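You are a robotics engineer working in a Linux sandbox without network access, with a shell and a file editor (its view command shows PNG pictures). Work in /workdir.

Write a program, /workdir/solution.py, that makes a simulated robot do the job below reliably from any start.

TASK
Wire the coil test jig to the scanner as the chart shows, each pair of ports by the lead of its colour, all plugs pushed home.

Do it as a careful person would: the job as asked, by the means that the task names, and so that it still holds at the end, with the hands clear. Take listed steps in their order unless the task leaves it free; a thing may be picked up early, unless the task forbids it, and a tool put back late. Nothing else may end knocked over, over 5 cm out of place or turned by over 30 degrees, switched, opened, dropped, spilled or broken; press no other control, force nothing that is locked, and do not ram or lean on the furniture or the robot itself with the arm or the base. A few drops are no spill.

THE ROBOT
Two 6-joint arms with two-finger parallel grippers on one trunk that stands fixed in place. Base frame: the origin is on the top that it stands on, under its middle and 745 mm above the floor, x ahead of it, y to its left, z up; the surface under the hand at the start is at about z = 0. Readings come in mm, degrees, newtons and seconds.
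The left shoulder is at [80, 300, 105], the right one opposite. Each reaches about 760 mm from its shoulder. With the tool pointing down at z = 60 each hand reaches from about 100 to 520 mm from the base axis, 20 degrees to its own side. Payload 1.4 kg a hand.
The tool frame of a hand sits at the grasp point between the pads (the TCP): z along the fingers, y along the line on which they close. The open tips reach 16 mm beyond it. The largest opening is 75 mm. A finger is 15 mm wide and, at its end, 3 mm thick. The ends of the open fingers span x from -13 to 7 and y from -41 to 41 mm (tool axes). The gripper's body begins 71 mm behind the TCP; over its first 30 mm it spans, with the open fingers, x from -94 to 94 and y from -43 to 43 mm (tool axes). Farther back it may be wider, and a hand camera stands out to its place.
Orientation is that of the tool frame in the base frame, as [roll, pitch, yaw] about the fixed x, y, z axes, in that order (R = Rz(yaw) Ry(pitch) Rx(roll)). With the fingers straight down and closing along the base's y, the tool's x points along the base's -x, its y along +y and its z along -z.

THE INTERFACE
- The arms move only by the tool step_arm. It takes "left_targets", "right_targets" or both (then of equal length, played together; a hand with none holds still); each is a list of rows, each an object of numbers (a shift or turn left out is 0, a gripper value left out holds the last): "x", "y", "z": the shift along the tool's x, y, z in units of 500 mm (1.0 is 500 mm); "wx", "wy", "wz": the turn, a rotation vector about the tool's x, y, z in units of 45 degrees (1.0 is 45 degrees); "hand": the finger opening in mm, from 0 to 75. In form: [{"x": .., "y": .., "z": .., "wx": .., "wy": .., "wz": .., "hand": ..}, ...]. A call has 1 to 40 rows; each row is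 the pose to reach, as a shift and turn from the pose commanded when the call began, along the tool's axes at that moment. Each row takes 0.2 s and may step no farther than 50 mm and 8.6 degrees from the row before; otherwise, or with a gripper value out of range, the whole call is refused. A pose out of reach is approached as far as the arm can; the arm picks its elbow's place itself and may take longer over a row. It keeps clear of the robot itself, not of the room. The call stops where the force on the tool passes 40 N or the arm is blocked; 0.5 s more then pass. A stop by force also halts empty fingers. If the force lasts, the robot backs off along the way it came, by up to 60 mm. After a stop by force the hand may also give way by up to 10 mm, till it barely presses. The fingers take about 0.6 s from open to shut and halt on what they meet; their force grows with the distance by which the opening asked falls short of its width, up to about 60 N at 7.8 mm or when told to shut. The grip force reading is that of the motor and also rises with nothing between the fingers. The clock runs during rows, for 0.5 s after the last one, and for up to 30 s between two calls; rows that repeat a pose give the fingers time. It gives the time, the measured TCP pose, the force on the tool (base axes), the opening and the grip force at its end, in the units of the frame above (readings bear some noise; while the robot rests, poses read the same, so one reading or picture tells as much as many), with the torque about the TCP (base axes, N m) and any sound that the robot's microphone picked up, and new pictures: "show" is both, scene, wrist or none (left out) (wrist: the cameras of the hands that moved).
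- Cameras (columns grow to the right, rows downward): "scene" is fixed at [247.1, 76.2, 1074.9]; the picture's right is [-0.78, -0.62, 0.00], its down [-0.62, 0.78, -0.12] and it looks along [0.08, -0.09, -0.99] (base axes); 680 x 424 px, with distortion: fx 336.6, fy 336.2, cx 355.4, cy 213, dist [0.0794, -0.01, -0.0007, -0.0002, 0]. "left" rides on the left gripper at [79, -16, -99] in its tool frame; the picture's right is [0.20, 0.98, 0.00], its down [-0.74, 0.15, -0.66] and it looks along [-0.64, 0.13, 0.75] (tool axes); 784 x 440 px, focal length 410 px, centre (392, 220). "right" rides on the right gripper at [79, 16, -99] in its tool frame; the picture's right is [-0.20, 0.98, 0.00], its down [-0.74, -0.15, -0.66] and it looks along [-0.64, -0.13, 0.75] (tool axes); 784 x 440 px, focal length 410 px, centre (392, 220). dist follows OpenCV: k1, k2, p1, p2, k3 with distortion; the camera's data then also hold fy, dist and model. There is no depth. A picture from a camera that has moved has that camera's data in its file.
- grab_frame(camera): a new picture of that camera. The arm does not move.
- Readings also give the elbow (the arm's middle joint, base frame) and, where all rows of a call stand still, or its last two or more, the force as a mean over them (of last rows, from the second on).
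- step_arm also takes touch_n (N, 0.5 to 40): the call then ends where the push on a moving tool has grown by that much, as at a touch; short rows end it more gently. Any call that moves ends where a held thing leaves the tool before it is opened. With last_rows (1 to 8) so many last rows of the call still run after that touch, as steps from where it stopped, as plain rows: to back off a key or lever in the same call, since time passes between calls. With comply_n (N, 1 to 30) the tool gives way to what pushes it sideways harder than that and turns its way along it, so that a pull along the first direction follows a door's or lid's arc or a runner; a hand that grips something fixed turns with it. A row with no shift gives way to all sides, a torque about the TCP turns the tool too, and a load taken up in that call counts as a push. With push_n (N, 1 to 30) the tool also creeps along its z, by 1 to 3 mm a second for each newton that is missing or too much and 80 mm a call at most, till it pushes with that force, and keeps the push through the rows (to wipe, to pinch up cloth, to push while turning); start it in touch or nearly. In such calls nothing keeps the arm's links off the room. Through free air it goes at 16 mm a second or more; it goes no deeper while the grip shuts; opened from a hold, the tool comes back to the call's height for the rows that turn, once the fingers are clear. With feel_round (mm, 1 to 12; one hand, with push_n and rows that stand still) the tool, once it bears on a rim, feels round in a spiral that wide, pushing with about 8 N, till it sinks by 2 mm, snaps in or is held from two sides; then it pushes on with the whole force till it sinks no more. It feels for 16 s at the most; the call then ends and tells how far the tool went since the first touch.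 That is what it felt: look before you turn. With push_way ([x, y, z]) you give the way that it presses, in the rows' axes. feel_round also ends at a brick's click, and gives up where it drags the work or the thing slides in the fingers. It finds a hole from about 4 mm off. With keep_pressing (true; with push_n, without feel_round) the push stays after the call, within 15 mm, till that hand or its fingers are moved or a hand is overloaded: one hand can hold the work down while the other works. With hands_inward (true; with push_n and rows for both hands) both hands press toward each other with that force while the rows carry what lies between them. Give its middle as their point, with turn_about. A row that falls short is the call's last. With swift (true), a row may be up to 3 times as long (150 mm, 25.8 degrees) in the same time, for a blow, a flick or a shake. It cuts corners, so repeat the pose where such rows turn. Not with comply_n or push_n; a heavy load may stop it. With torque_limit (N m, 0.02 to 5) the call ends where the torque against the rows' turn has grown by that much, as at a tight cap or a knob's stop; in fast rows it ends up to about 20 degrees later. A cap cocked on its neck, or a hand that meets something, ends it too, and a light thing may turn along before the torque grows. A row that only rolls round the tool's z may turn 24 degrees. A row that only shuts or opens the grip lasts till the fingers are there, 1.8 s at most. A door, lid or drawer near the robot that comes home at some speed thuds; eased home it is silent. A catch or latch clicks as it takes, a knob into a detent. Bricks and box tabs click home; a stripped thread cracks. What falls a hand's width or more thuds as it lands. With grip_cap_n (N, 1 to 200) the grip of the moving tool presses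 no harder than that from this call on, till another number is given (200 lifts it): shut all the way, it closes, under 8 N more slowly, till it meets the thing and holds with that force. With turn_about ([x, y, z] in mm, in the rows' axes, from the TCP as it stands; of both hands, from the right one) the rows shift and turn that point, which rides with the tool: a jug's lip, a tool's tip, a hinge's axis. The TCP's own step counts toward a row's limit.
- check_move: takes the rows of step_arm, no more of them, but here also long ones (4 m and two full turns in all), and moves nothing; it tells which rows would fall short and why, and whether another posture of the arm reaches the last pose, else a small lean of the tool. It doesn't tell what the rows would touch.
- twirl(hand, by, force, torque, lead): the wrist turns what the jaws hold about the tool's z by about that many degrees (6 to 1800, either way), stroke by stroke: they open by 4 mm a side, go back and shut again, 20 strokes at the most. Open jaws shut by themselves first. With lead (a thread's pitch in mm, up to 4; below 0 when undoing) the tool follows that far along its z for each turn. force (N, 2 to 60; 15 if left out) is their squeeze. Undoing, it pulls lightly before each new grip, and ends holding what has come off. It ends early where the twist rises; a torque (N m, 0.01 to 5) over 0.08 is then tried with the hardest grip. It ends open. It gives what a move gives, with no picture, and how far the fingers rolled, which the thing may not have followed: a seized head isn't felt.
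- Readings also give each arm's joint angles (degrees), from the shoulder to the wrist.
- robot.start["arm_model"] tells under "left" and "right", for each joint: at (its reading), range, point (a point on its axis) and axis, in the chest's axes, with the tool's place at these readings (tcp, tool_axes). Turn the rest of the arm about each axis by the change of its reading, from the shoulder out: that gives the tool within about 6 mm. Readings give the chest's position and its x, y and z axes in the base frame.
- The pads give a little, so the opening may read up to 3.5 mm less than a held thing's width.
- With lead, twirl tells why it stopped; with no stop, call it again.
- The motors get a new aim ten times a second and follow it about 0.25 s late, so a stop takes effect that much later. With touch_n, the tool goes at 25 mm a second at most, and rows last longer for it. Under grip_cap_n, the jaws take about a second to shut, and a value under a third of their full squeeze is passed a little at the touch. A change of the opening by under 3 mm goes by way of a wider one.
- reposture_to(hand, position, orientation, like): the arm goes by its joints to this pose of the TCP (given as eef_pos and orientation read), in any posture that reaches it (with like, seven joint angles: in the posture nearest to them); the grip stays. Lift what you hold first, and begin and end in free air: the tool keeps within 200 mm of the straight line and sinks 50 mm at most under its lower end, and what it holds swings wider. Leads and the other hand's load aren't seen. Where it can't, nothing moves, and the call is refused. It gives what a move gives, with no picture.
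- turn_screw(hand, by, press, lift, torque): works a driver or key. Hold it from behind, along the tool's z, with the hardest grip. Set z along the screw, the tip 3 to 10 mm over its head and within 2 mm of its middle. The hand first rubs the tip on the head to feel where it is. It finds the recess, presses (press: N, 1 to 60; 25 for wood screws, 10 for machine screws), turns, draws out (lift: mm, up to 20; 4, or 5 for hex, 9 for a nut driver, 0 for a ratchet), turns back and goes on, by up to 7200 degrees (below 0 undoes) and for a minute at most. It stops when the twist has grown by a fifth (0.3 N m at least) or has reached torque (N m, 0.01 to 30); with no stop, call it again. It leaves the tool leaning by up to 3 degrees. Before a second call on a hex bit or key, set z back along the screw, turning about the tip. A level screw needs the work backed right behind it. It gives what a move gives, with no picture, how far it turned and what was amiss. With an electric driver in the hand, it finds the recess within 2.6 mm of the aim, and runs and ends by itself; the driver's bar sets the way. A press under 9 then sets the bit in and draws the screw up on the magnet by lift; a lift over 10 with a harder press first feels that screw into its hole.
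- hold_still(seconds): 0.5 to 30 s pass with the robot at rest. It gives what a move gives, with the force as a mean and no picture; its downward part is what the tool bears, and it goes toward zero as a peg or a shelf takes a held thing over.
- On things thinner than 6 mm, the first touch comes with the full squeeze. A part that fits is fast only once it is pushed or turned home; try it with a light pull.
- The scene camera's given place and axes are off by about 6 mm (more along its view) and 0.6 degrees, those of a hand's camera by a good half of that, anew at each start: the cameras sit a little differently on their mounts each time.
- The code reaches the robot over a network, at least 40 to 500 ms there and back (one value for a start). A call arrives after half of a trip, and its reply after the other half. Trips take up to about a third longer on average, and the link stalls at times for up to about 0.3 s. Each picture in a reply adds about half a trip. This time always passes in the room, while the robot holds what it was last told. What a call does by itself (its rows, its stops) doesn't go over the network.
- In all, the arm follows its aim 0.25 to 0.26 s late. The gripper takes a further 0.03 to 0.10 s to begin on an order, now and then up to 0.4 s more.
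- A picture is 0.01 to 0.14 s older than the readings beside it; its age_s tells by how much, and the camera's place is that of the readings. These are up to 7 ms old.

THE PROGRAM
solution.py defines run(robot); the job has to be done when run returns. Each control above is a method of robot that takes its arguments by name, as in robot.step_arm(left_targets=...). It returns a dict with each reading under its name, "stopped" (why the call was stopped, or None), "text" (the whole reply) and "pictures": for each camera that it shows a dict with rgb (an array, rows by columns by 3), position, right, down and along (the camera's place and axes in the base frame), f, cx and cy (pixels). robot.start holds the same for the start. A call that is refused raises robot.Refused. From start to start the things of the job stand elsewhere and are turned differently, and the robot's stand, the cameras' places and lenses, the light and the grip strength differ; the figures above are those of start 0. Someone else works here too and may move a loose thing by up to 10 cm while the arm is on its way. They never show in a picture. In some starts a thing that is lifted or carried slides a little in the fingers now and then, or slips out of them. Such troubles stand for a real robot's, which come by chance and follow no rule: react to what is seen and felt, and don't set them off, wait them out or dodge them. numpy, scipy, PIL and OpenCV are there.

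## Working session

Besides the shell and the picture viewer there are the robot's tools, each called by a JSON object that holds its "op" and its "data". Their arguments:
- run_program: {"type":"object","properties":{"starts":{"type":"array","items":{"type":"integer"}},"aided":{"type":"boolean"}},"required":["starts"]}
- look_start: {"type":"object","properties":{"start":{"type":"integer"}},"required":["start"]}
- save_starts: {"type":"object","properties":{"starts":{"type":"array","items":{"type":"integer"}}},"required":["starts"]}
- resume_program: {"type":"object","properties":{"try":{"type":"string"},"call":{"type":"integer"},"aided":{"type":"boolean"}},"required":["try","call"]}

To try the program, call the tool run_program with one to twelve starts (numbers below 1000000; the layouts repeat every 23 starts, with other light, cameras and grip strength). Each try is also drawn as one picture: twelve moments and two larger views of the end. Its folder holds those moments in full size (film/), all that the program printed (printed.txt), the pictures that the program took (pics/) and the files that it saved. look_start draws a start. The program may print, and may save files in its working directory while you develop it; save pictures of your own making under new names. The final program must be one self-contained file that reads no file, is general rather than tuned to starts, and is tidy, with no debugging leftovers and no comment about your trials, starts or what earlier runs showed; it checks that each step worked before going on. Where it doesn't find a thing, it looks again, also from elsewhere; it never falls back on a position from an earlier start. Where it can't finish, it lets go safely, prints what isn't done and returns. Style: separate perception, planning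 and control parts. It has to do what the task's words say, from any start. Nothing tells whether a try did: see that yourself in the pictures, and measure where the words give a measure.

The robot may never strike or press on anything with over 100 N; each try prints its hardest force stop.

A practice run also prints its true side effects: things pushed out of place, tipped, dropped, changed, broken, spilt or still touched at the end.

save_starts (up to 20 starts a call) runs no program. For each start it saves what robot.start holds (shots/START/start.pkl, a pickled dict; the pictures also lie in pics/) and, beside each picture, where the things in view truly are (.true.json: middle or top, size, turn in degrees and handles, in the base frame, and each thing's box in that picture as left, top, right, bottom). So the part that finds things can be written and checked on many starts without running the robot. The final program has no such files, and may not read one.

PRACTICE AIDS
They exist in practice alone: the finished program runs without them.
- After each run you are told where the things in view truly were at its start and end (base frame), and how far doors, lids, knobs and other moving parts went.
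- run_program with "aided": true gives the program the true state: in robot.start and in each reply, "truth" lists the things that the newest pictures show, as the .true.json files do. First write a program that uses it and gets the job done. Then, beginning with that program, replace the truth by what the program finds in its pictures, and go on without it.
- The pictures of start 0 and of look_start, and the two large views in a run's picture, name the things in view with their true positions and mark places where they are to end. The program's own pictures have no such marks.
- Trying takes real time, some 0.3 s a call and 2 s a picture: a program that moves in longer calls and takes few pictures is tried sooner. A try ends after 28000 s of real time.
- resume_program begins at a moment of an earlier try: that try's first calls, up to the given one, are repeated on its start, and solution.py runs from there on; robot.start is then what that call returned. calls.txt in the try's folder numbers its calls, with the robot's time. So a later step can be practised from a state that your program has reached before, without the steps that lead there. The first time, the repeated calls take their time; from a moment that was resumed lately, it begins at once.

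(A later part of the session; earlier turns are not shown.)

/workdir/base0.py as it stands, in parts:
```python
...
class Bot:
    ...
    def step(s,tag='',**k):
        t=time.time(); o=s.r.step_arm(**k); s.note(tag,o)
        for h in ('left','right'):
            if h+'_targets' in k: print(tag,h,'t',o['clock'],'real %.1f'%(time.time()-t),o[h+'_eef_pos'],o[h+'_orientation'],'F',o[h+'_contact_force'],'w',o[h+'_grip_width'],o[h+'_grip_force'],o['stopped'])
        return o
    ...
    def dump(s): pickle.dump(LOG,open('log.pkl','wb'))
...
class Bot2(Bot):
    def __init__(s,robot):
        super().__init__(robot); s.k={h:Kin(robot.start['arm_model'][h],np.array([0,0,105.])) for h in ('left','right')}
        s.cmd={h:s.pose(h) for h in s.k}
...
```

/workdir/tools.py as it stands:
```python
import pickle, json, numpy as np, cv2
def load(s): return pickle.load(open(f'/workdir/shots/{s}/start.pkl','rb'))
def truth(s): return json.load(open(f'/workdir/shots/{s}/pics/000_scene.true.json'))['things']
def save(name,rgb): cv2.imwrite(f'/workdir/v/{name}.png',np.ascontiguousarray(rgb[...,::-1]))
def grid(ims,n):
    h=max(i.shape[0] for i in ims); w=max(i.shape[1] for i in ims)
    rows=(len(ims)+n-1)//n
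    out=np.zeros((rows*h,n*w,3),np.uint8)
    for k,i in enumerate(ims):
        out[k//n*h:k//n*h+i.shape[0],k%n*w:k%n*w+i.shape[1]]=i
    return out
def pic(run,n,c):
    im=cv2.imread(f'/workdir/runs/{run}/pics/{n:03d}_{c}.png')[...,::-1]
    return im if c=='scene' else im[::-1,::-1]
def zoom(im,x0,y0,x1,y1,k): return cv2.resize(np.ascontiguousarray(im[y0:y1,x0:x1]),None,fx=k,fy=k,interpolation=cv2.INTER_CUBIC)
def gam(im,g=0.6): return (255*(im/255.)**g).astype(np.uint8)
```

```bash
cd /workdir; grep -E '^(still|sweep|dith)' runs/004_start1/printed.txt | sort -s -k3,3 | cut -c1-130 | grep left; grep -E '^(still|sweep|dith)' runs/004_start1/printed.txt | cut -c1-130 | grep right; sed -n 3,24p runs/004_start1/printed.txt
```

```text
still left 1.9 dq [-0.13 -0.01  0.03 -0.02  0.   -0.03] dp [ 0.   0.8 -0.1] F [0.9, -0.3, -0.3] [0.02, -0.02, 0.04] 20.5 None
dither (3, 12, 1) left 71.3 dq [-0.09 -0.54  0.24 -0.07 -0.04  0.09] dp [-0.5  0.7  1.7] F [1.5, -0.9, 0.3] [-0.02, 0.01, 0.01] 20
dither (3, 12, 1) left 75.7 dq [-0.12  0.43 -0.93  0.4  -0.19 -0.04] dp [ 2.4 -1.2  2.3] F [-2.7, 1.4, -1.7] [0.01, 0.01, -0.01] 2
dither (2, 14, 1) left 41.6 dq [-0.03 -0.71  0.41 -0.35 -0.14 -0.01] dp [-0.5 -0.   2. ] F [1.1, -0.7, 1.3] [0.04, 0.02, 0.02] 20.
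dither (2, 14, 1) left 46.4 dq [ 0.18  0.51 -0.93  0.52  0.21  0.27] dp [ 1.7 -1.7  1.8] F [-2.0, 0.6, -1.5] [-0.03, -0.01, -0.02]
dither (1.5, 6, 2) left 62.1 dq [-0.06 -0.14 -0.32  0.19 -0.07 -0.04] dp [ 0.7 -0.2  2.3] F [-1.0, 1.3, -1.6] [-0.02, -0.01, 0.02]
dither (1.5, 6, 2) left 66.9 dq [ 0.07 -0.02 -0.69  0.1  -0.06  0.17] dp [ 2.2 -2.1  3.8] F [-0.5, -0.7, -0.8] [0.06, 0.04, 0.03] 
still left 6.5 dq [ 0.15 -1.07  0.98 -0.92  0.51  0.32] dp [-0.4  0.7  1.7] F [3.4, -1.0, 0.9] [0.05, 0.05, -0.05] 20.5 None
still left 78.5 dq [-0.12  0.39 -0.83  0.34 -0.19 -0.04] dp [ 2.2 -1.1  2. ] F [-1.8, 1.2, -0.8] [-0.04, -0.02, -0.02] 20.5 None
dither (2, 8, 1) left 33.0 dq [ 0.01 -0.75  0.45 -0.4  -0.21  0.01] dp [-0.7 -0.4  2. ] F [0.4, -0.5, 1.0] [0.06, -0.01, 0.02] 20.
dither (2, 8, 1) left 36.7 dq [ 0.29  0.44 -0.65  0.32  0.22  0.28] dp [ 1.  -2.   0.9] F [-1.5, 0.3, -1.3] [0.02, -0.02, 0.0] 20.
dither (2, 8, 2) left 51.9 dq [-0.11  0.05 -0.05  0.07 -0.09 -0.07] dp [ 0.1  0.4 -0.1] F [1.5, -0.6, 0.5] [0.03, 0.01, 0.01] 20.5
dither (2, 8, 2) left 57.4 dq [ 0.02 -0.17 -0.23  0.17  0.01  0.14] dp [ 0.3 -0.4  2. ] F [0.4, -1.1, 0.1] [0.01, -0.02, 0.0] 20.5
sweep 2.0 left 7.5 dq [ 0.4   0.8  -0.99  0.79  0.96  0.86] dp [ 1.4 -1.   0.5] F [-2.9, 2.9, -1.3] [-0.06, -0.03, -0.03] 20.5 Non
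sweep 2.5 left 8.4 dq [ 0.58  1.22 -1.53  1.08  0.89  0.64] dp [ 1.9 -2.7  0.8] F [-2.0, 2.6, -2.2] [-0.03, 0.02, -0.07] 20.5 None
sweep 3.0 left 9.4 dq [ 0.53  1.07 -1.41  0.91  0.83  0.56] dp [ 2.  -2.6  1.1] F [-2.3, 3.0, -1.9] [-0.06, -0.02, -0.04] 20.5 Non
sweep 2.5 left 10.5 dq [ 0.16  0.49 -0.82  0.24  0.26 -0.05] dp [ 2.3 -1.7  1.6] F [-3.3, 1.4, -2.2] [-0.02, 0.0, -0.03] 20.5 None
sweep 2.0 left 11.7 dq [-0.2   0.07 -0.35 -0.2  -0.27 -0.49] dp [ 2.3 -0.6  1.7] F [-0.6, 0.1, -0.7] [0.02, 0.03, 0.04] 20.5 None
sweep 1.5 left 12.7 dq [-0.36 -0.4   0.12 -0.65 -0.51 -0.5 ] dp [ 2.1 -0.2  2. ] F [-1.1, -1.0, -1.0] [0.02, 0.0, 0.04] 20.5 None
sweep 1.0 left 13.7 dq [-0.14 -0.78  0.54 -0.91 -0.36 -0.19] dp [ 1.  -0.7  2.2] F [1.8, -3.2, 0.4] [0.05, 0.02, 0.04] 20.5 None
sweep 0.5 left 14.7 dq [-0.57 -1.31  1.09 -1.36 -0.74 -0.61] dp [1.  1.2 2.5] F [2.2, -2.2, 1.3] [0.04, 0.05, 0.05] 20.5 None
sweep 0.0 left 15.7 dq [-0.48 -1.02  0.93 -0.87 -0.7  -0.49] dp [-0.3  1.5  1.2] F [2.5, -2.6, 0.9] [0.04, 0.01, 0.04] 20.5 None
sweep -0.5 left 16.8 dq [-0.2  -0.92  0.84 -0.98 -0.45 -0.29] dp [0.  0.  1.4] F [1.4, -1.7, 1.2] [0.02, 0.03, 0.03] 20.5 None
sweep -1.0 left 17.8 dq [-0.42 -1.18  1.05 -1.16 -0.65 -0.39] dp [0.1 0.9 1.8] F [2.3, -1.5, 1.5] [0.05, 0.05, 0.02] 20.5 None
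sweep -2.0 left 18.8 dq [-0.47 -1.14  1.17 -1.29 -0.77 -0.58] dp [0.1 1.  1.1] F [2.1, -2.5, 1.3] [0.05, 0.01, -0.01] 20.5 None
sweep -1.7 left 19.8 dq [-0.11 -0.68  0.65 -0.59 -0.21 -0.06] dp [-0.6  0.4  0.7] F [2.5, -2.3, 0.9] [0.06, 0.03, 0.03] 20.5 None
sweep -1.4 left 20.9 dq [-0.05 -0.43  0.38 -0.32 -0.02  0.19] dp [-0.3  0.3  0.6] F [0.8, -0.4, 0.3] [0.01, 0.04, -0.03] 20.5 None
sweep -1.1 left 21.9 dq [ 0.14 -0.13  0.08 -0.05  0.22  0.39] dp [-0.2 -0.3  0.4] F [1.3, -0.4, 0.0] [0.03, 0.03, -0.04] 20.5 None
sweep -0.8 left 22.9 dq [ 0.41  0.1  -0.17  0.27  0.51  0.49] dp [-0.7 -1.   0.2] F [-0.3, 1.6, -0.2] [-0.02, 0.0, -0.02] 20.5 Non
sweep -0.5 left 24.0 dq [ 0.63  0.34 -0.41  0.51  0.68  0.54] dp [-0.9 -1.9 -0. ] F [-0.9, 1.4, -0.7] [-0.04, 0.0, -0.02] 20.5 Non
sweep -0.2 left 25.0 dq [ 0.74  0.6  -0.7   0.78  0.85  0.74] dp [-0.7 -2.3 -0. ] F [-1.2, 1.9, -1.1] [-0.01, -0.06, -0.04] 20.5 N
sweep 0.1 left 26.0 dq [ 0.74  0.92 -1.04  0.93  1.01  0.65] dp [ 0.3 -2.3  0. ] F [-2.3, 2.7, -1.7] [-0.03, -0.04, -0.02] 20.5 No
sweep 0.4 left 27.0 dq [ 0.39  0.5  -0.89  0.72  0.71  0.46] dp [ 1.  -1.2  1.6] F [-2.4, 3.2, -2.3] [-0.03, 0.01, -0.04] 20.5 Non
sweep 2.0 left 28.1 dq [ 0.5   1.05 -1.48  1.18  0.78  0.89] dp [ 1.5 -2.4  1.4] F [-2.4, 2.6, -1.3] [-0.05, -0.03, -0.05] 20.5 No
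sweep 0.0 left 29.2 dq [-0.33 -0.92  0.72 -0.8  -0.76 -0.63] dp [-0.2  0.3  1.7] F [3.5, -2.1, 1.2] [0.03, 0.05, 0.04] 20.5 None
still right 1.9 dq [-0.09 -0.03  0.07 -0.04  0.    0.01] dp [-0.1 -0.5 -0.1] F [0.0, 0.7, -0.2] [0.05, 0.01, 0.02] 20.1 None
still right 6.5 dq [ 0.18 -0.99  0.91 -0.91  0.52  0.7 ] dp [-0.2 -0.1  1.7] F [2.5, 2.0, 0.3] [-0.04, 0.06, 0.05] 20.1 None
sweep 2.0 right 7.5 dq [ 0.43  0.97 -1.08  1.04  1.09  1.23] dp [ 1.   0.8 -0.1] F [-1.8, -2.4, -1.5] [0.0, -0.04, 0.07] 20.1 None
sweep 2.5 right 8.4 dq [ 0.47  0.89 -1.39  1.06  0.71  0.84] dp [1.5 2.5 1.8] F [-2.4, -2.5, -1.6] [0.07, -0.04, 0.04] 20.1 None
sweep 3.0 right 9.4 dq [ 0.64  1.09 -1.5   1.1   1.    0.77] dp [1.7 2.7 1.4] F [-1.7, -3.0, -1.2] [0.06, 0.0, 0.02] 20.1 None
sweep 2.5 right 10.5 dq [ 0.15  0.64 -1.03  0.64  0.41  0.21] dp [2.  1.1 1.6] F [-2.2, -3.3, -1.2] [0.03, -0.03, 0.04] 20.1 None
sweep 2.0 right 11.7 dq [-0.1   0.08 -0.5   0.18 -0.07 -0.25] dp [1.6 0.3 2.1] F [-1.1, -1.0, -1.1] [0.01, -0.02, 0.0] 20.1 None
sweep 1.5 right 12.7 dq [-0.27 -0.33 -0.01 -0.31 -0.42 -0.61] dp [ 1.3 -0.   2. ] F [0.0, 0.5, -1.4] [0.0, 0.03, -0.02] 20.1 None
sweep 1.0 right 13.7 dq [-0.44 -0.9   0.58 -0.74 -0.79 -0.8 ] dp [ 0.5 -0.7  2.3] F [1.7, 1.9, 1.8] [-0.05, 0.0, -0.06] 20.1 None
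sweep 0.5 right 14.7 dq [-0.55 -1.27  1.05 -0.99 -0.92 -0.68] dp [-0.4 -1.5  2. ] F [2.7, 2.4, 0.6] [-0.01, 0.02, -0.05] 20.1 None
sweep 0.0 right 15.7 dq [-0.29 -1.06  1.   -0.99 -0.65 -0.51] dp [-0.6 -0.5  1.2] F [2.1, 3.4, 1.5] [-0.03, 0.04, -0.08] 20.1 None
sweep -0.5 right 16.8 dq [-0.54 -1.39  1.35 -1.31 -0.78 -0.75] dp [-0.4 -1.8  1.4] F [2.8, 3.0, 0.9] [-0.03, 0.02, -0.02] 20.1 Non
sweep -1.0 right 17.8 dq [-0.28 -1.28  1.09 -1.02 -0.5  -0.6 ] dp [-0.7 -1.1  2. ] F [2.4, 1.9, 1.3] [-0.06, 0.03, -0.07] 20.1 Non
sweep -2.0 right 18.8 dq [-0.59 -1.08  1.02 -1.23 -0.83 -0.87] dp [ 0.7 -1.5  1.5] F [2.1, 2.3, 1.3] [-0.02, 0.02, -0.03] 20.1 Non
sweep -1.7 right 19.8 dq [-0.23 -0.76  0.55 -0.63 -0.45 -0.48] dp [ 0.  -0.4  1.7] F [2.4, 1.8, 1.0] [-0.04, 0.04, -0.05] 20.1 Non
sweep -1.4 right 20.9 dq [-0.03 -0.5   0.26 -0.3  -0.15 -0.18] dp [-0.1  0.1  1.6] F [0.4, 1.2, 0.2] [-0.02, 0.01, -0.01] 20.1 Non
sweep -1.1 right 21.9 dq [ 0.16 -0.22 -0.07  0.07  0.19  0.21] dp [-0.1  0.5  1.6] F [0.8, 0.5, -0.4] [0.02, -0.01, 0.0] 20.1 None
sweep -0.8 right 22.9 dq [ 0.42  0.07 -0.36  0.36  0.47  0.47] dp [-0.3  1.4  1.3] F [0.6, -1.2, -0.8] [0.01, 0.02, 0.04] 20.1 Non
sweep -0.5 right 24.0 dq [ 0.41  0.34 -0.64  0.61  0.63  0.49] dp [0.2 1.2 1.2] F [-1.2, -1.5, -1.4] [0.03, -0.04, 0.06] 20.1 None
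sweep -0.2 right 25.0 dq [ 0.62  0.66 -0.99  0.98  0.79  0.63] dp [-0.  2.  1.] F [-1.4, -3.4, -2.4] [0.07, -0.09, 0.05] 20.1 None
sweep 0.1 right 26.0 dq [ 0.3   0.73 -1.06  0.85  0.68  0.55] dp [1.4 1.  1.1] F [-2.5, -3.4, -2.0] [0.03, -0.04, 0.04] 20.1 None
sweep 0.4 right 27.0 dq [ 0.4   0.85 -1.34  0.97  0.58  0.59] dp [1.7 2.2 1.8] F [-2.2, -2.4, -1.6] [0.06, -0.02, 0.07] 20.1 None
sweep 2.0 right 28.1 dq [ 0.37  0.98 -1.43  1.32  0.81  0.73] dp [1.2 1.1 1.3] F [-2.4, -2.6, -1.0] [0.04, 0.01, 0.06] 20.1 None
sweep 0.0 right 29.2 dq [-0.78 -1.02  0.89 -0.98 -1.17 -1.05] dp [ 0.4 -1.9  1.4] F [2.2, 2.6, 1.7] [-0.01, 0.01, -0.04] 20.1 None
dither (2, 8, 1) right 33.0 dq [-0.21 -0.82  0.66 -0.59 -0.31 -0.37] dp [-0.4 -0.9  1.4] F [2.6, 3.1, 1.0] [-0.03, 0.02, -0.01] 20
dither (2, 8, 1) right 36.7 dq [ 0.14  0.59 -0.84  0.48  0.2   0.35] dp [1.6 1.5 1. ] F [-1.7, -1.1, -1.0] [0.04, -0.02, -0.02] 20
dither (2, 14, 1) right 41.6 dq [-0.11 -0.62  0.36 -0.4  -0.13 -0.18] dp [ 0.1 -0.4  1.8] F [2.4, 1.9, 0.4] [-0.01, 0.03, -0.01] 2
dither (2, 14, 1) right 46.4 dq [ 0.14  0.52 -0.81  0.35  0.11  0.22] dp [1.8 1.8 1.3] F [-2.0, -1.2, -1.7] [0.02, 0.0, -0.01] 20.
dither (2, 8, 2) right 51.9 dq [-0.16 -0.07 -0.13  0.04 -0.07 -0.09] dp [ 0.7 -0.5  1. ] F [-1.5, -0.2, -0.6] [0.04, -0.03, 0.0] 2
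dither (2, 8, 2) right 57.4 dq [ 0.18 -0.13 -0.2   0.12  0.04  0.01] dp [-0.   1.1  1.7] F [-0.2, 0.5, -0.4] [-0.01, -0.01, 0.0] 2
dither (1.5, 6, 2) right 62.1 dq [-0.02 -0.22  0.09 -0.02 -0.05 -0.06] dp [-0.3 -0.2  0.7] F [0.2, 0.7, -0.4] [0.01, 0.02, 0.0] 20
dither (1.5, 6, 2) right 66.9 dq [-0.04  0.24 -1.01  0.45 -0.15 -0.03] dp [2.4 1.6 3.7] F [-1.8, -0.2, -1.3] [-0.01, -0.04, 0.0] 2
dither (3, 12, 1) right 71.3 dq [-0.18 -0.28 -0.08 -0.   -0.03 -0.08] dp [ 0.8 -0.7  2. ] F [0.9, 1.2, 1.3] [-0.06, 0.02, -0.02] 2
dither (3, 12, 1) right 75.7 dq [-0.12  0.37 -0.7   0.3  -0.05  0.06] dp [2.  0.6 1.5] F [-2.1, -1.6, -1.8] [-0.01, -0.04, 0.02] 2
still right 78.5 dq [-0.14  0.4  -0.71  0.34 -0.15 -0.03] dp [1.8 0.6 1.3] F [-1.8, -1.8, -1.3] [-0.02, -0.03, 0.02] 20.1 None
clock: 3.4
left_eef_pos: [349.6, 153.6, 96.2]
left_orientation: [178.7, 25.7, 177.0]
left_contact_force: [2.8, -0.3, 1.3]
left_torque: [0.0, 0.04, -0.02]
left_grip_width: 20.5
left_grip_force: 0.0
left_joint angles: [30.0, -0.3, 0.0, 112.2, 45.5, 102.5, 24.8]
left_elbow: [75.9, 291.1, 368.9]
right_eef_pos: [397.5, -293.2, 131.9]
right_orientation: [179.4, 0.7, 179.9]
right_contact_force: [-0.3, 0.5, 0.5]
right_torque: [-0.03, -0.02, -0.02]
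right_grip_width: 20.1
right_grip_force: 0.1
right_joint angles: [0.7, 24.1, 0.0, 73.6, 81.6, 89.4, 0.9]
right_elbow: [188.0, -298.1, 346.0]
chest position: [0.1, -0.1, 105.1]
chest axes: [[1.0, 0.0, 0.0], [0.0, 1.0, 0.0], [0.0, 0.0, 1.0]]
clock: 4.9
left_eef_pos: [360.5, 149.3, 98.4]
left_orientation: [179.7, 28.9, 179.5]
```

```bash
mkdir -p /workdir/src; cd /workdir; cat > src/kin.py <<'E'
import numpy as np
import cv2
from scipy.spatial.transform import Rotation as Rot

HANDS = ("left", "right")
UP = np.array([0.0, 0.0, 1.0])


def unit(v):
    v = np.asarray(v, float)
    return v / np.linalg.norm(v)


def rot(vector_deg):
    return Rot.from_rotvec(vector_deg, degrees=True).as_matrix()


def rotvec(matrix):
    return Rot.from_matrix(matrix).as_rotvec(degrees=True)


class Pose:
    """A rigid frame: origin p (mm) and axes R (columns)."""

    def __init__(self, p=(0, 0, 0), R=None):
        self.p = np.array(p, float)
        self.R = np.eye(3) if R is None else np.array(R, float)

    def __matmul__(self, other):
        return Pose(self.p + self.R @ other.p, self.R @ other.R)

    def __call__(self, points):
        return np.asarray(points, float) @ self.R.T + self.p

    def inv(self):
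        return Pose(-self.R.T @ self.p, self.R.T)

    def shifted(self, by):
        return Pose(self.p + by, self.R)

    def towards(self, other, share):
        return Pose(self.p + share * (other.p - self.p), self.R @ rot(share * rotvec(self.R.T @ other.R)))


def tool_axes(yaw, tilt, roll=0.0):
    return Rot.from_euler("ZXY", [yaw, roll, 180 - tilt], degrees=True).as_matrix()


class Chain:
    """Kinematics of one arm, from the model that the robot reports."""

    def __init__(self, model, chest):
        self.used = [j for j, axis in enumerate(model["axis"]) if np.any(axis)]
        pick = lambda key: np.array(model[key], float)[self.used]
        self.at, self.limits = pick("at"), pick("range")
        self.axes = np.array([unit(a) for a in pick("axis")])
        self.points = pick("point") + chest
        self.tool = Pose(np.add(model["tcp"], chest), Rot.from_matrix(np.transpose(model["tool_axes"])).as_matrix())

    def frames(self, q):
        """The tool's pose, and each joint's axis and a point on it."""
        turns = rot(self.axes * (q - self.at)[:, None])
        R, p = np.eye(3), np.zeros(3)
        axes, points = np.empty((6, 3)), np.empty((6, 3))
        for j in range(6):
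            axes[j], points[j] = R @ self.axes[j], R @ self.points[j] + p
            R = R @ turns[j]
            p = points[j] - R @ self.points[j]
        return Pose(p, R) @ self.tool, axes, points

    def forward(self, q):
        return self.frames(q)[0]

    def inverse(self, pose, seed):
        """Joint angles for a pose, or None where the arm cannot take it."""
        q = np.array(seed, float)
        for _ in range(40):
            now, axes, points = self.frames(q)
            miss = np.r_[pose.p - now.p, 3 * rotvec(pose.R @ now.R.T)]
            if np.abs(miss).max() < 0.01:
                return q
            J = np.vstack([np.radians(np.cross(axes, now.p - points)).T, 3 * axes.T])
            step = np.linalg.solve(J.T @ J + 1e-3 * np.eye(6), J.T @ miss)
            q += step / max(1.0, np.abs(step).max() / 20)
        return None

    def margin(self, q):
        return -np.inf if q is None else min((q - self.limits[:, 0]).min(), (self.limits[:, 1] - q).min())
E
cat > src/arm0.py <<'E'
from kin import *
class Arm:
    def __init__(self, robot, hand):
        self.robot, self.hand = robot, hand
        self.chain = Chain(robot.start["arm_model"][hand], np.array(robot.start["chest position"]))
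        self.play = np.array([0.5, 1.05, 1.15, 1.1, 0.8, 0.7])
        self.note(robot.start)
        self.command = self.pose
    def note(self, reply):
        self.reply = reply
        self.pose = Pose(reply[self.hand + "_eef_pos"], Rot.from_euler("xyz", reply[self.hand + "_orientation"], degrees=True).as_matrix())
        rough = np.array(reply[self.hand + "_joint angles"])[self.chain.used]
        q = self.chain.inverse(self.pose, rough)
        self.q = rough if q is None else q
        self.width = reply[self.hand + "_grip_width"]
        self.force = np.array(reply[self.hand + "_contact_force"])
    def send(self, poses, opening=None, **options):
        rows = []
        for pose in poses:
            step = self.command.inv() @ pose
            row = dict(zip(("x", "y", "z", "wx", "wy", "wz"), np.r_[step.p / 500, rotvec(step.R) / 45].tolist()))
            if opening is not None: row["hand"] = float(opening)
            rows.append(row)
        reply = self.robot.step_arm(**{self.hand + "_targets": rows}, **options)
        self.command = poses[-1]
        self.note(reply)
        return reply
    def sync(self):
        self.note(self.robot.reposture_to(hand=self.hand, position=self.pose.p.tolist(), orientation=Rot.from_matrix(self.pose.R).as_euler('xyz',degrees=True).tolist()) if not setattr(self,'command',self.pose) else None)
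    def move(self, *goals, opening=None, pace=30, rest=1, **options):
        way, last = [], self.pose
        for goal in goals:
            n = int(np.ceil(max(np.linalg.norm(goal.p - last.p) / pace, np.linalg.norm(rotvec(last.R.T @ goal.R)) / 6, 1e-3)))
            way += [last.towards(goal, (i + 1) / n) for i in range(n)]
            last = goal
        q, aims = self.q, []
        for pose in way:
            nq = self.chain.inverse(pose, q)
            assert self.chain.margin(nq)>0, ('unreachable',pose.p,nq)
            lead = self.play * np.clip((nq - q) / 0.1, -1, 1)
            aims.append(self.chain.forward(nq + lead)); q = nq
        out=[]; last=self.command
        for a in aims:
            n = int(np.ceil(max(np.linalg.norm(a.p - last.p) / 48, np.linalg.norm(rotvec(last.R.T @ a.R)) / 8.4, 1e-3)))
            out += [last.towards(a,(i+1)/n) for i in range(n)]; last=a
        r = self.send(out + [out[-1]] * rest, opening, **options)
        print(self.hand, r['clock'], 'goal',goal.p.round(1),'err', (self.pose.p - goal.p).round(1), rotvec(self.pose.R @ goal.R.T).round(1), 'dq',(self.q-q).round(2),'F', self.force, 'w',self.width, r['stopped'])
        return r
E
cat > src/rec.py <<'E'
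import pickle, numpy as np
np.set_printoptions(suppress=True,linewidth=200)
class Rec:
    """Development only: records every call and reply."""
    def __init__(s,robot):
        s._r=robot; s.start=robot.start; s.Refused=robot.Refused; s.f=open('log.pkl','wb'); s.n=0; s.put('start',{},robot.start)
    def put(s,name,k,o):
        import cv2
        o=dict(o)
        if o.get('pictures'): o['pictures']={c:{**p,'rgb':cv2.imencode('.png',p['rgb'])[1]} for c,p in o['pictures'].items()}
        pickle.dump((name,k,o),s.f); s.f.flush(); s.n+=1
    def __getattr__(s,name):
        def call(**k):
            o=getattr(s._r,name)(**k); s.put(name,k,o); return o
        return call
def read(run):
    import cv2
    f=open(f'/workdir/runs/{run}/log.pkl','rb'); L=[]
    while True:
        try: n,k,o=pickle.load(f)
        except Exception: return L
        for p in (o.get('pictures') or {}).values(): p['rgb']=cv2.imdecode(p['rgb'],-1)
        L.append((n,k,o))
E
cat > solution.py <<'E'
import sys; sys.path.insert(0,'/workdir/src')
from arm0 import *
from rec import Rec
def run(robot):
    robot=Rec(robot)
    A={h:Arm(robot,h) for h in HANDS}
    P=lambda x,y,z,*a:Pose((x,y,z),tool_axes(*a))
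    A['left'].move(P(330,300,170,0,25),opening=0); A['right'].move(P(330,-300,170,0,25),opening=0)
    for h,yc,s in (('left',205,1),('right',-60,-1)):
        a=A[h]
        for x,y,z,yaw,tilt in [(330,0,150,0,35),(300,0,120,0,45),(330,0,90,0,35),(330,70,70,0,30),(330,-70,70,0,30),(390,-90,60,0,30),(390,-30,60,0,30),(390,30,60,0,30),(390,90,60,0,30),(360,0,70,15,30),(360,0,70,-15,30),(360,0,100,0,15),(380,0,170,0,15),(330,-s*130,120,0,35),(330,-s*130,260,0,60),(350,-s*130,330,0,80)]:
            try: a.move(P(x,yc+y,z,yaw,tilt),show='wrist')
            except AssertionError as e: print(e)
        for x,y,z,yaw,tilt in [(330,120,150,-60,30),(330,60,100,-90,30),(330,60,60,-90,30),(230,60,100,-90,20),(230,60,50,-60,30)]:
            try: a.move(P(x,y*s,z,yaw*s,tilt),show='wrist',opening=24)
            except AssertionError as e: print(e)
        a.move(P(250,s*250,150,-60*s,25),P(150,s*550,150,50*s,25) if s<0 else P(300,330,200,0,40),show='scene',opening=0)
E
```

```text
(no output)
```

{"op": "run_program", "data": {"starts": [4], "aided": true}}

```text
start 4: the program ran to its end; ended at 111 s after 46 calls; force stops 0; side effects: none; picture: runs/005_start4/film.png
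truly, at the start (base frame, mm): coil scanner middle [497.0, -60.0, 58.0], turned -90.0 degrees; red lead middle [376.0, -35.0, 5.0]; red plug middle [310.0, 89.0, 6.0], turned 38.0 degrees; red plug middle [335.0, 102.0, 6.0], turned 29.0 degrees; yellow lead middle [290.0, -196.0, 2.0]; yellow plug middle [357.0, -68.0, 6.0], turned 137.0 degrees; yellow plug middle [380.0, -84.0, 6.0], turned 144.0 degrees; blue lead middle [233.0, 267.0, 4.0]; blue plug middle [164.0, 137.0, 6.0], turned -31.0 degrees; blue plug middle [143.0, 159.0, 6.0], turned -33.0 degrees; green lead middle [404.0, 279.0, 2.0]; green plug middle [412.0, 136.0, 6.0], turned -174.0 degrees; green plug middle [384.0, 137.0, 6.0], turned -6.0 degrees; orange lead middle [247.0, 318.0, 3.0]; orange plug middle [271.0, 175.0, 6.0], turned 178.0 degrees; orange plug middle [242.0, 177.0, 6.0], turned 4.0 degrees
truly, at the end (base frame, mm): coil scanner middle [497.0, -60.0, 58.0], turned -90.0 degrees; red lead middle [376.0, -35.0, 5.0]; red plug middle [310.0, 89.0, 6.0], turned 38.0 degrees; red plug middle [335.0, 102.0, 6.0], turned 29.0 degrees; yellow lead middle [290.0, -196.0, 2.0]; yellow plug middle [357.0, -68.0, 6.0], turned 137.0 degrees; yellow plug middle [380.0, -84.0, 6.0], turned 144.0 degrees; blue lead middle [233.0, 267.0, 4.0]; blue plug middle [164.0, 137.0, 6.0], turned -31.0 degrees; blue plug middle [143.0, 159.0, 6.0], turned -33.0 degrees; green lead middle [404.0, 279.0, 2.0]; green plug middle [412.0, 136.0, 6.0], turned -174.0 degrees; green plug middle [384.0, 137.0, 6.0], turned -6.0 degrees; orange lead middle [247.0, 318.0, 3.0]; orange plug middle [271.0, 175.0, 6.0], turned 178.0 degrees; orange plug middle [242.0, 177.0, 6.0], turned 4.0 degrees
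6 -1.2] [-0.1  0.  -0.2] dq [-0.02  0.08  0.2  -0.16  0.16  0.19] F [2.1 3.5 1.1] w 0.0 None
right 69.7 goal [ 390. -150.   60.] err [ 1.2 -0.3 -0.9] [ 0.   0.3 -0.1] dq [-0.21  0.46 -0.39  0.19 -0.17 -0.03] F [-4.2 -1.2 -0.4] w 0.0 None
right 71.8 goal [390. -90.  60.] err [-0.9  2.   0.1] [-0.2  0.2  0.3] dq [ 0.33  0.27 -0.43  0.43  0.03  0.02] F [-1.9 -1.  -0.6] w 0.0 None
right 73.5 goal [390. -30.  60.] err [-2.   1.9 -0.7] [-0.   0.1  0.4] dq [ 0.34  0.02  0.12 -0.07 -0.09 -0.03] F [-2.9 -3.2 -1.4] w 0.0 None
right 75.3 goal [390.  30.  60.] err [-2.7  1.8 -0.1] [0.2 0.1 0.4] dq [ 0.33 -0.21  0.34 -0.19 -0.2  -0.  ] F [-3.4 -4.  -1.8] w 0.0 None
right 77.5 goal [360. -60.  70.] err [-0.4 -2.1 -2.4] [-0.3  0.3 -0.5] dq [-0.17  0.17  0.22  0.12  0.13  0.31] F [2.7 4.4 0.2] w 0.0 None
right 79.8 goal [360. -60.  70.] err [-0.2  0.  -1.5] [-0.5  0.3  0.4] dq [ 0.07  0.48 -0.35  0.34  0.05 -0.35] F [-2.7 -3.6 -1.7] w 0.0 None
right 82.0 goal [360. -60. 100.] err [ 0.6 -1.2 -0.1] [ 0.   0.2 -0.2] dq [-0.25  0.09 -0.11  0.17 -0.13 -0.03] F [-3.4 -3.6 -2.3] w 0.0 None
right 84.1 goal [380. -60. 170.] err [0.7 0.2 1.9] [0.3 0.  0.2] dq [-0.14  0.14 -0.65  0.3  -0.29 -0.26] F [-4.3 -2.5 -3.3] w 0.0 None
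right 86.4 goal [330.  70. 120.] err [-3.4  5.6  0.2] [0.5 0.3 0.7] dq [ 0.52  0.37 -0.65 -0.03 -0.55 -0.05] F [-0.8 -3.8 -2.2] w 0.0 None
right 88.8 goal [330.  70. 260.] err [-2.3  0.4 -1.1] [-0.6  0.5  0.5] dq [ 0.19  0.16 -0.31  0.62 -0.4  -0.28] F [ 0.3  1.  -2.1] w 0.0 None
right 91.0 goal [350.  70. 330.] err [-1.1  0.7 -4.9] [-0.5  0.5  0.3] dq [ 0.09  0.02  0.57  0.38 -0.36  0.31] F [1.2 3.6 2.9] w 0.0 None
right 95.1 goal [ 330. -120.  150.] err [ 0.7 -1.5 -2.1] [-0.2  0.5 -0.6] dq [-0.31  0.34  0.04  0.06  0.04  0.32] F [-3.7 -1.7 -2.6] w 24.0 None
right 97.7 goal [330. -60. 100.] err [-1.  -0.5 -1.7] [-0.5  0.4 -0.3] dq [ 0.12  0.3  -0.09  0.3   0.26  0.34] F [-2.8 -2.  -1.9] w 24.0 None
right 99.4 goal [330. -60.  60.] err [-1.  -1.9 -3.7] [-0.4  0.6  0.1] dq [-0.19  0.47  0.16  0.24 -0.14 -0.34] F [-0.1  0.7  0.4] w 24.0 None
right 101.7 goal [230. -60. 100.] err [-1.  -0.3  0.1] [-0.2  0.1  0.4] dq [ 0.13  0.04 -0.1   0.34 -0.04 -0.31] F [-0.1 -0.2 -3.1] w 24.0 None
right 104.3 goal [230. -60.  50.] err [-0.3 -2.5 -1. ] [-0.3 -0.   0. ] dq [-0.15 -0.2   0.3   0.19  0.11 -0.23] F [2.7 2.4 0. ] w 24.0 None
right 111.0 goal [ 150. -550.  150.] err [-1.1 -2.  -1.4] [0.1 0.4 0.1] dq [-0.14  0.49 -0.11 -0.15  0.25 -0.35] F [-0.7  3.2 -2.8] w 0.0 None
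```

```bash
cd /workdir; head -24 runs/005_start4/printed.txt | cut -c1-170; python3 -c "
import sys; sys.path.insert(0,'src')
from tools import *
from rec import read
L=read('005_start4')
ims=[]
for i,(n,k,o) in enumerate(L):
    for c,p in (o.get('pictures') or {}).items():
        if i and c!='scene':
            im=cv2.resize(p['rgb'][::-1,::-1],None,fx=.5,fy=.5,interpolation=cv2.INTER_AREA); cv2.putText(im,str(i),(5,20),0,.7,(255,255,0),2); ims.append(im)
save('a',grid(ims,5))
"
```

```text
left 2.0 goal [330. 300. 170.] err [-1.6  1.5  0.3] [ 0.2 -0.  -0.1] dq [-0.25 -0.33  0.18  0.15  0.01 -0.4 ] F [ 1.5 -1.6  1.9] w 0.0 None
right 4.2 goal [ 330. -300.  170.] err [-1.2 -0.9  0.9] [-0.3 -0.1 -0.1] dq [-0.01 -0.31  0.05  0.16  0.3  -0.01] F [2.3 1.1 2.7] w 0.0 None
left 6.1 goal [330. 205. 150.] err [-1.8 -0.8 -0.6] [-0.1  0.5 -0.8] dq [-0.01 -0.02 -0.02  0.34 -0.64 -0.51] F [-0.7  0.4  1.7] w 0.0 None
left 7.9 goal [300. 205. 120.] err [-2.5  1.1 -0.7] [-0.2  0.4 -0.2] dq [-0.29 -0.54  0.23  0.49 -0.62 -0.14] F [ 2.9 -1.3  1.7] w 0.0 None
left 9.6 goal [330. 205.  90.] err [ 0.7  0.  -1.7] [0.3 0.1 0. ] dq [ 0.11  0.43  0.03 -0.24  0.29 -0.02] F [-1.8  0.7 -2.2] w 0.0 None
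left 11.6 goal [330. 275.  70.] err [-2.7  0.7 -3.8] [-0.   0.6  0.5] dq [-0.05  0.1   0.62 -0.1   0.16  0.42] F [-0.5 -0.1  1.9] w 0.0 None
left 14.0 goal [330. 135.  70.] err [-3.3 -1.7 -1. ] [ 0.1  0.3 -0.8] dq [ 0.53 -0.15  0.29  0.11 -0.19 -0.17] F [-2.1  3.3 -1.5] w 0.0 None
left 16.0 goal [390. 115.  60.] err [ 1.1 -0.5 -0.3] [-0.  -0.2 -0.1] dq [ 0.01  0.13 -0.01 -0.32  0.06 -0.13] F [-3.2  2.3  0.2] w 0.0 None
left 17.9 goal [390. 175.  60.] err [-1.   0.9 -1.9] [-0.   0.3  0.1] dq [-0.13  0.08  0.28 -0.07 -0.12  0.03] F [ 3.6 -3.2  0.8] w 0.0 None
left 19.9 goal [390. 235.  60.] err [-0.8  1.9 -1.8] [-0.2  0.4  0.1] dq [-0.46  0.14  0.17  0.02 -0.4  -0.19] F [4.2 0.1 0.5] w 0.0 None
left 21.7 goal [390. 295.  60.] err [-0.9  2.3 -1.1] [-0.1  0.4  0.7] dq [-0.41  0.19 -0.05  0.27  0.04  0.25] F [ 3.3 -0.4  0.8] w 0.0 None
left 23.8 goal [360. 205.  70.] err [-1.5 -1.8 -1.9] [ 0.2  0.3 -1. ] dq [ 0.39  0.09  0.31 -0.26 -0.15 -0.57] F [-3.6  2.2 -1.6] w 0.0 None
left 26.2 goal [360. 205.  70.] err [-0.8  1.3 -1.1] [-0.2 -0.1  0.5] dq [-0.23 -0.28  0.54 -0.36 -0.01  0.32] F [ 3.1 -1.2  0.4] w 0.0 None
left 28.4 goal [360. 205. 100.] err [ 1.   1.4 -1.3] [ 0.3 -0.  -0. ] dq [-0.15  0.22  0.05 -0.2   0.23 -0.23] F [-3.9  1.  -2.2] w 0.0 None
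left 30.4 goal [380. 205. 170.] err [-0.1  0.3 -0.3] [-0.2 -0.1  0. ] dq [-0.13 -0.2   0.32 -0.27 -0.17 -0.04] F [-4.1  0.6 -3.3] w 0.0 None
left 32.9 goal [330.  75. 120.] err [-3.8 -2.1 -2.7] [ 0.2  0.8 -1. ] dq [ 0.41  0.19  0.17  0.17 -0.67 -0.35] F [0.2 0.7 2.4] w 0.0 None
left 35.5 goal [330.  75. 260.] err [-2.1 -1.3  1.9] [-0.5 -0.  -0.5] dq [ 0.29 -0.35 -0.09  0.08 -0.32  0.08] F [-0.2  0.2 -1.8] w 0.0 None
left 37.8 goal [350.  75. 330.] err [-0.9  0.2 -2.9] [ 0.3  0.3 -0.1] dq [ 0.07 -0.13  0.43  0.23 -0.09  0.2 ] F [ 1.6 -1.8  2.7] w 0.0 None
left 41.8 goal [330. 120. 150.] err [ 0.1  1.3 -2.4] [0.2 0.5 0.7] dq [-0.2   0.22  0.22 -0.05  0.13  0.51] F [-3.1  0.5 -2.3] w 24.0 None
left 44.4 goal [330.  60. 100.] err [-2.1  0.3 -1.3] [ 0.4  0.3 -0. ] dq [0.25 0.   0.19 0.19 0.23 0.15] F [-3.   1.9 -1.5] w 24.0 None
left 46.1 goal [330.  60.  60.] err [-1.2  1.3 -3.4] [ 0.5  0.6 -0.1] dq [-0.05  0.52  0.01  0.35 -0.02 -0.22] F [-0.1 -1.   1.2] w 24.0 None
left 48.4 goal [230.  60. 100.] err [-1.4 -0.6  1.7] [-0.  -0.2 -0.1] dq [ 0.39 -0.23 -0.16  0.23  0.21  0.21] F [ 0.7  0.2 -1.8] w 24.0 None
left 51.0 goal [230.  60.  50.] err [-2.3  2.  -1.5] [ 0.5  0.2 -0.5] dq [ 0.17 -0.16  0.32  0.34 -0.01 -0.31] F [ 3.8 -1.6 -0.2] w 24.0 None
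left 56.4 goal [300. 330. 200.] err [ 0.4  1.  -0.6] [ 0.2  0.2 -0.1] dq [-0.17  0.25 -0.06  0.02 -0.01 -0.31] F [-2.3 -0.5 -1.8] w 0.0 None
```

View /workdir/v/a.png

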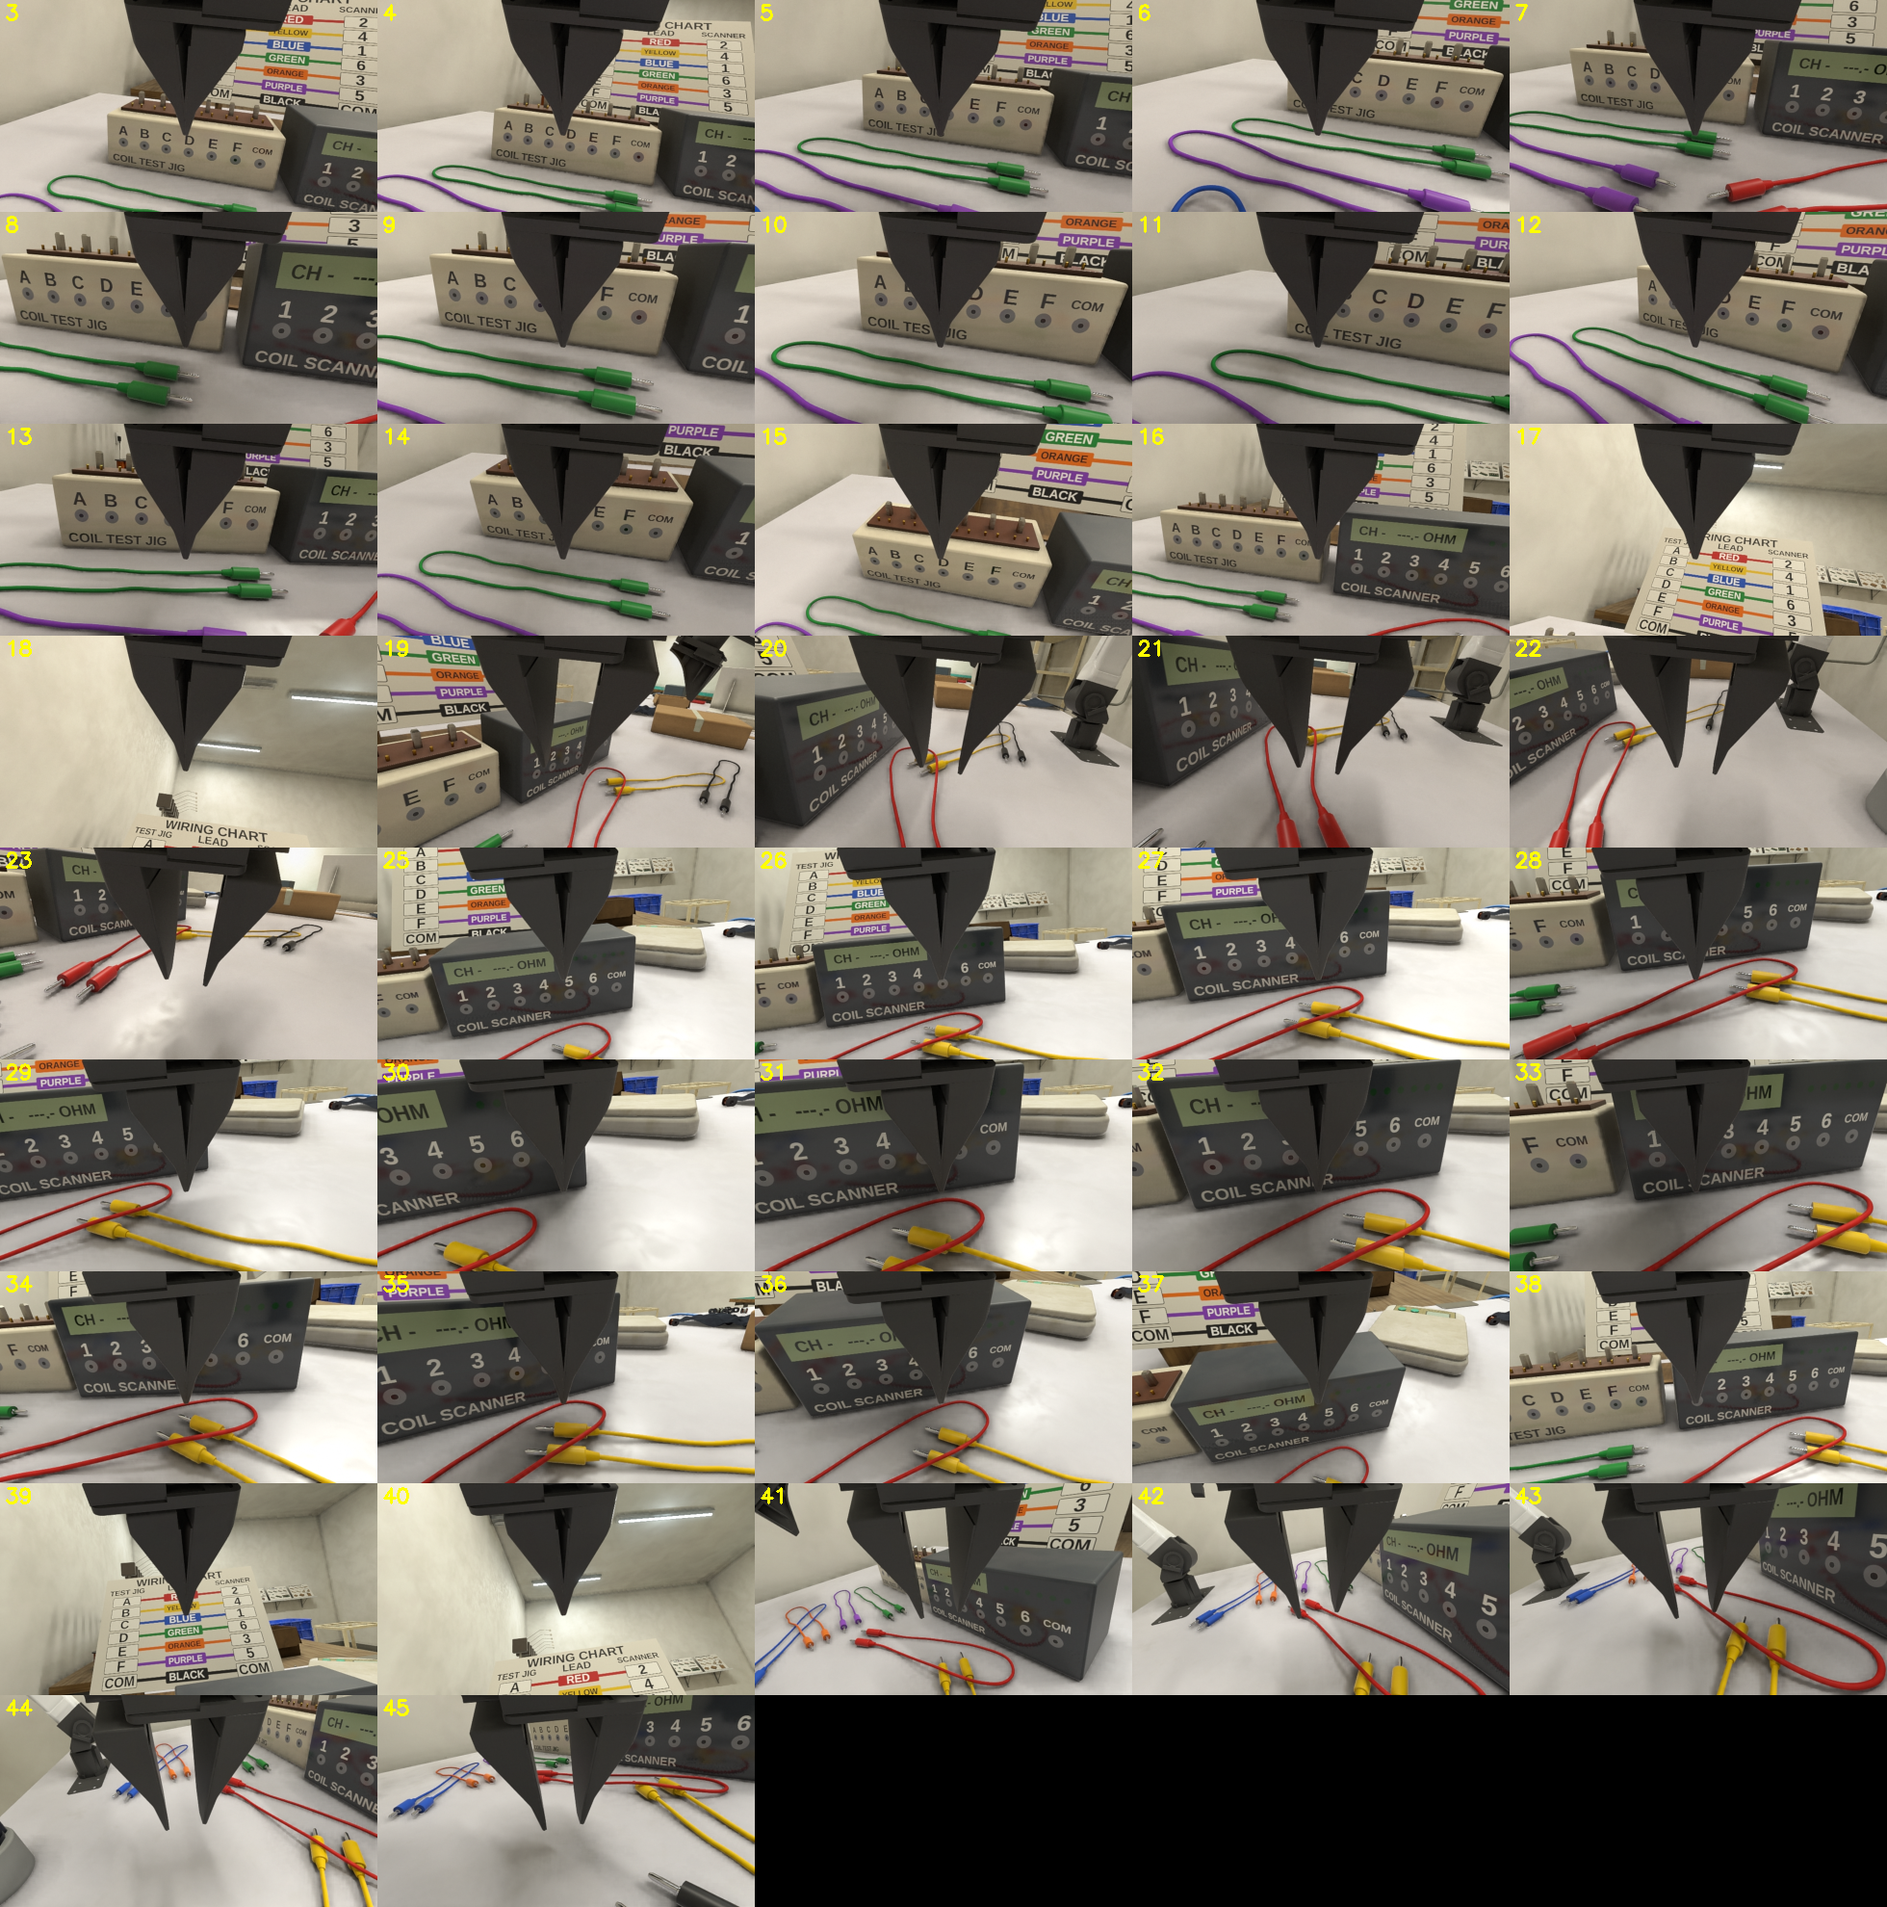

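```bash
cd /workdir; cat > g0.py <<'E'
import sys; sys.path.insert(0,'src')
from tools import *
from rec import read
from kin import *
L=read('005_start4')
def campose(p): return Pose(p['position'],Rot.from_matrix(np.c_[p['right'],p['down'],p['along']]).as_matrix())
K=np.array([[410.5,0,391.5],[0,410.5,219.5],[0,0,1]])
def Hplane(cam,origin,S,w,h):
    # rect px (u,v) -> image
    A=np.c_[[0,-1/S,0],[0,0,-1/S],np.array(origin)+[0,w/2/S,h/2/S]-cam.p]
    return K@cam.R.T@A
if __name__=='__main__':
  ims=[]
  for i in (3,15,9,25,37,32):
    p=list(L[i][2]['pictures'].values())[0]
    H=Hplane(campose(p),(444.5,205 if i<24 else -60,50),3,960,480)
    im=cv2.warpPerspective(p['rgb'],H,(960,480),flags=cv2.INTER_CUBIC|cv2.WARP_INVERSE_MAP); ims.append(im)
  save('a',grid(ims,2))
E
python3 g0.py
```

```text
(no output)
```

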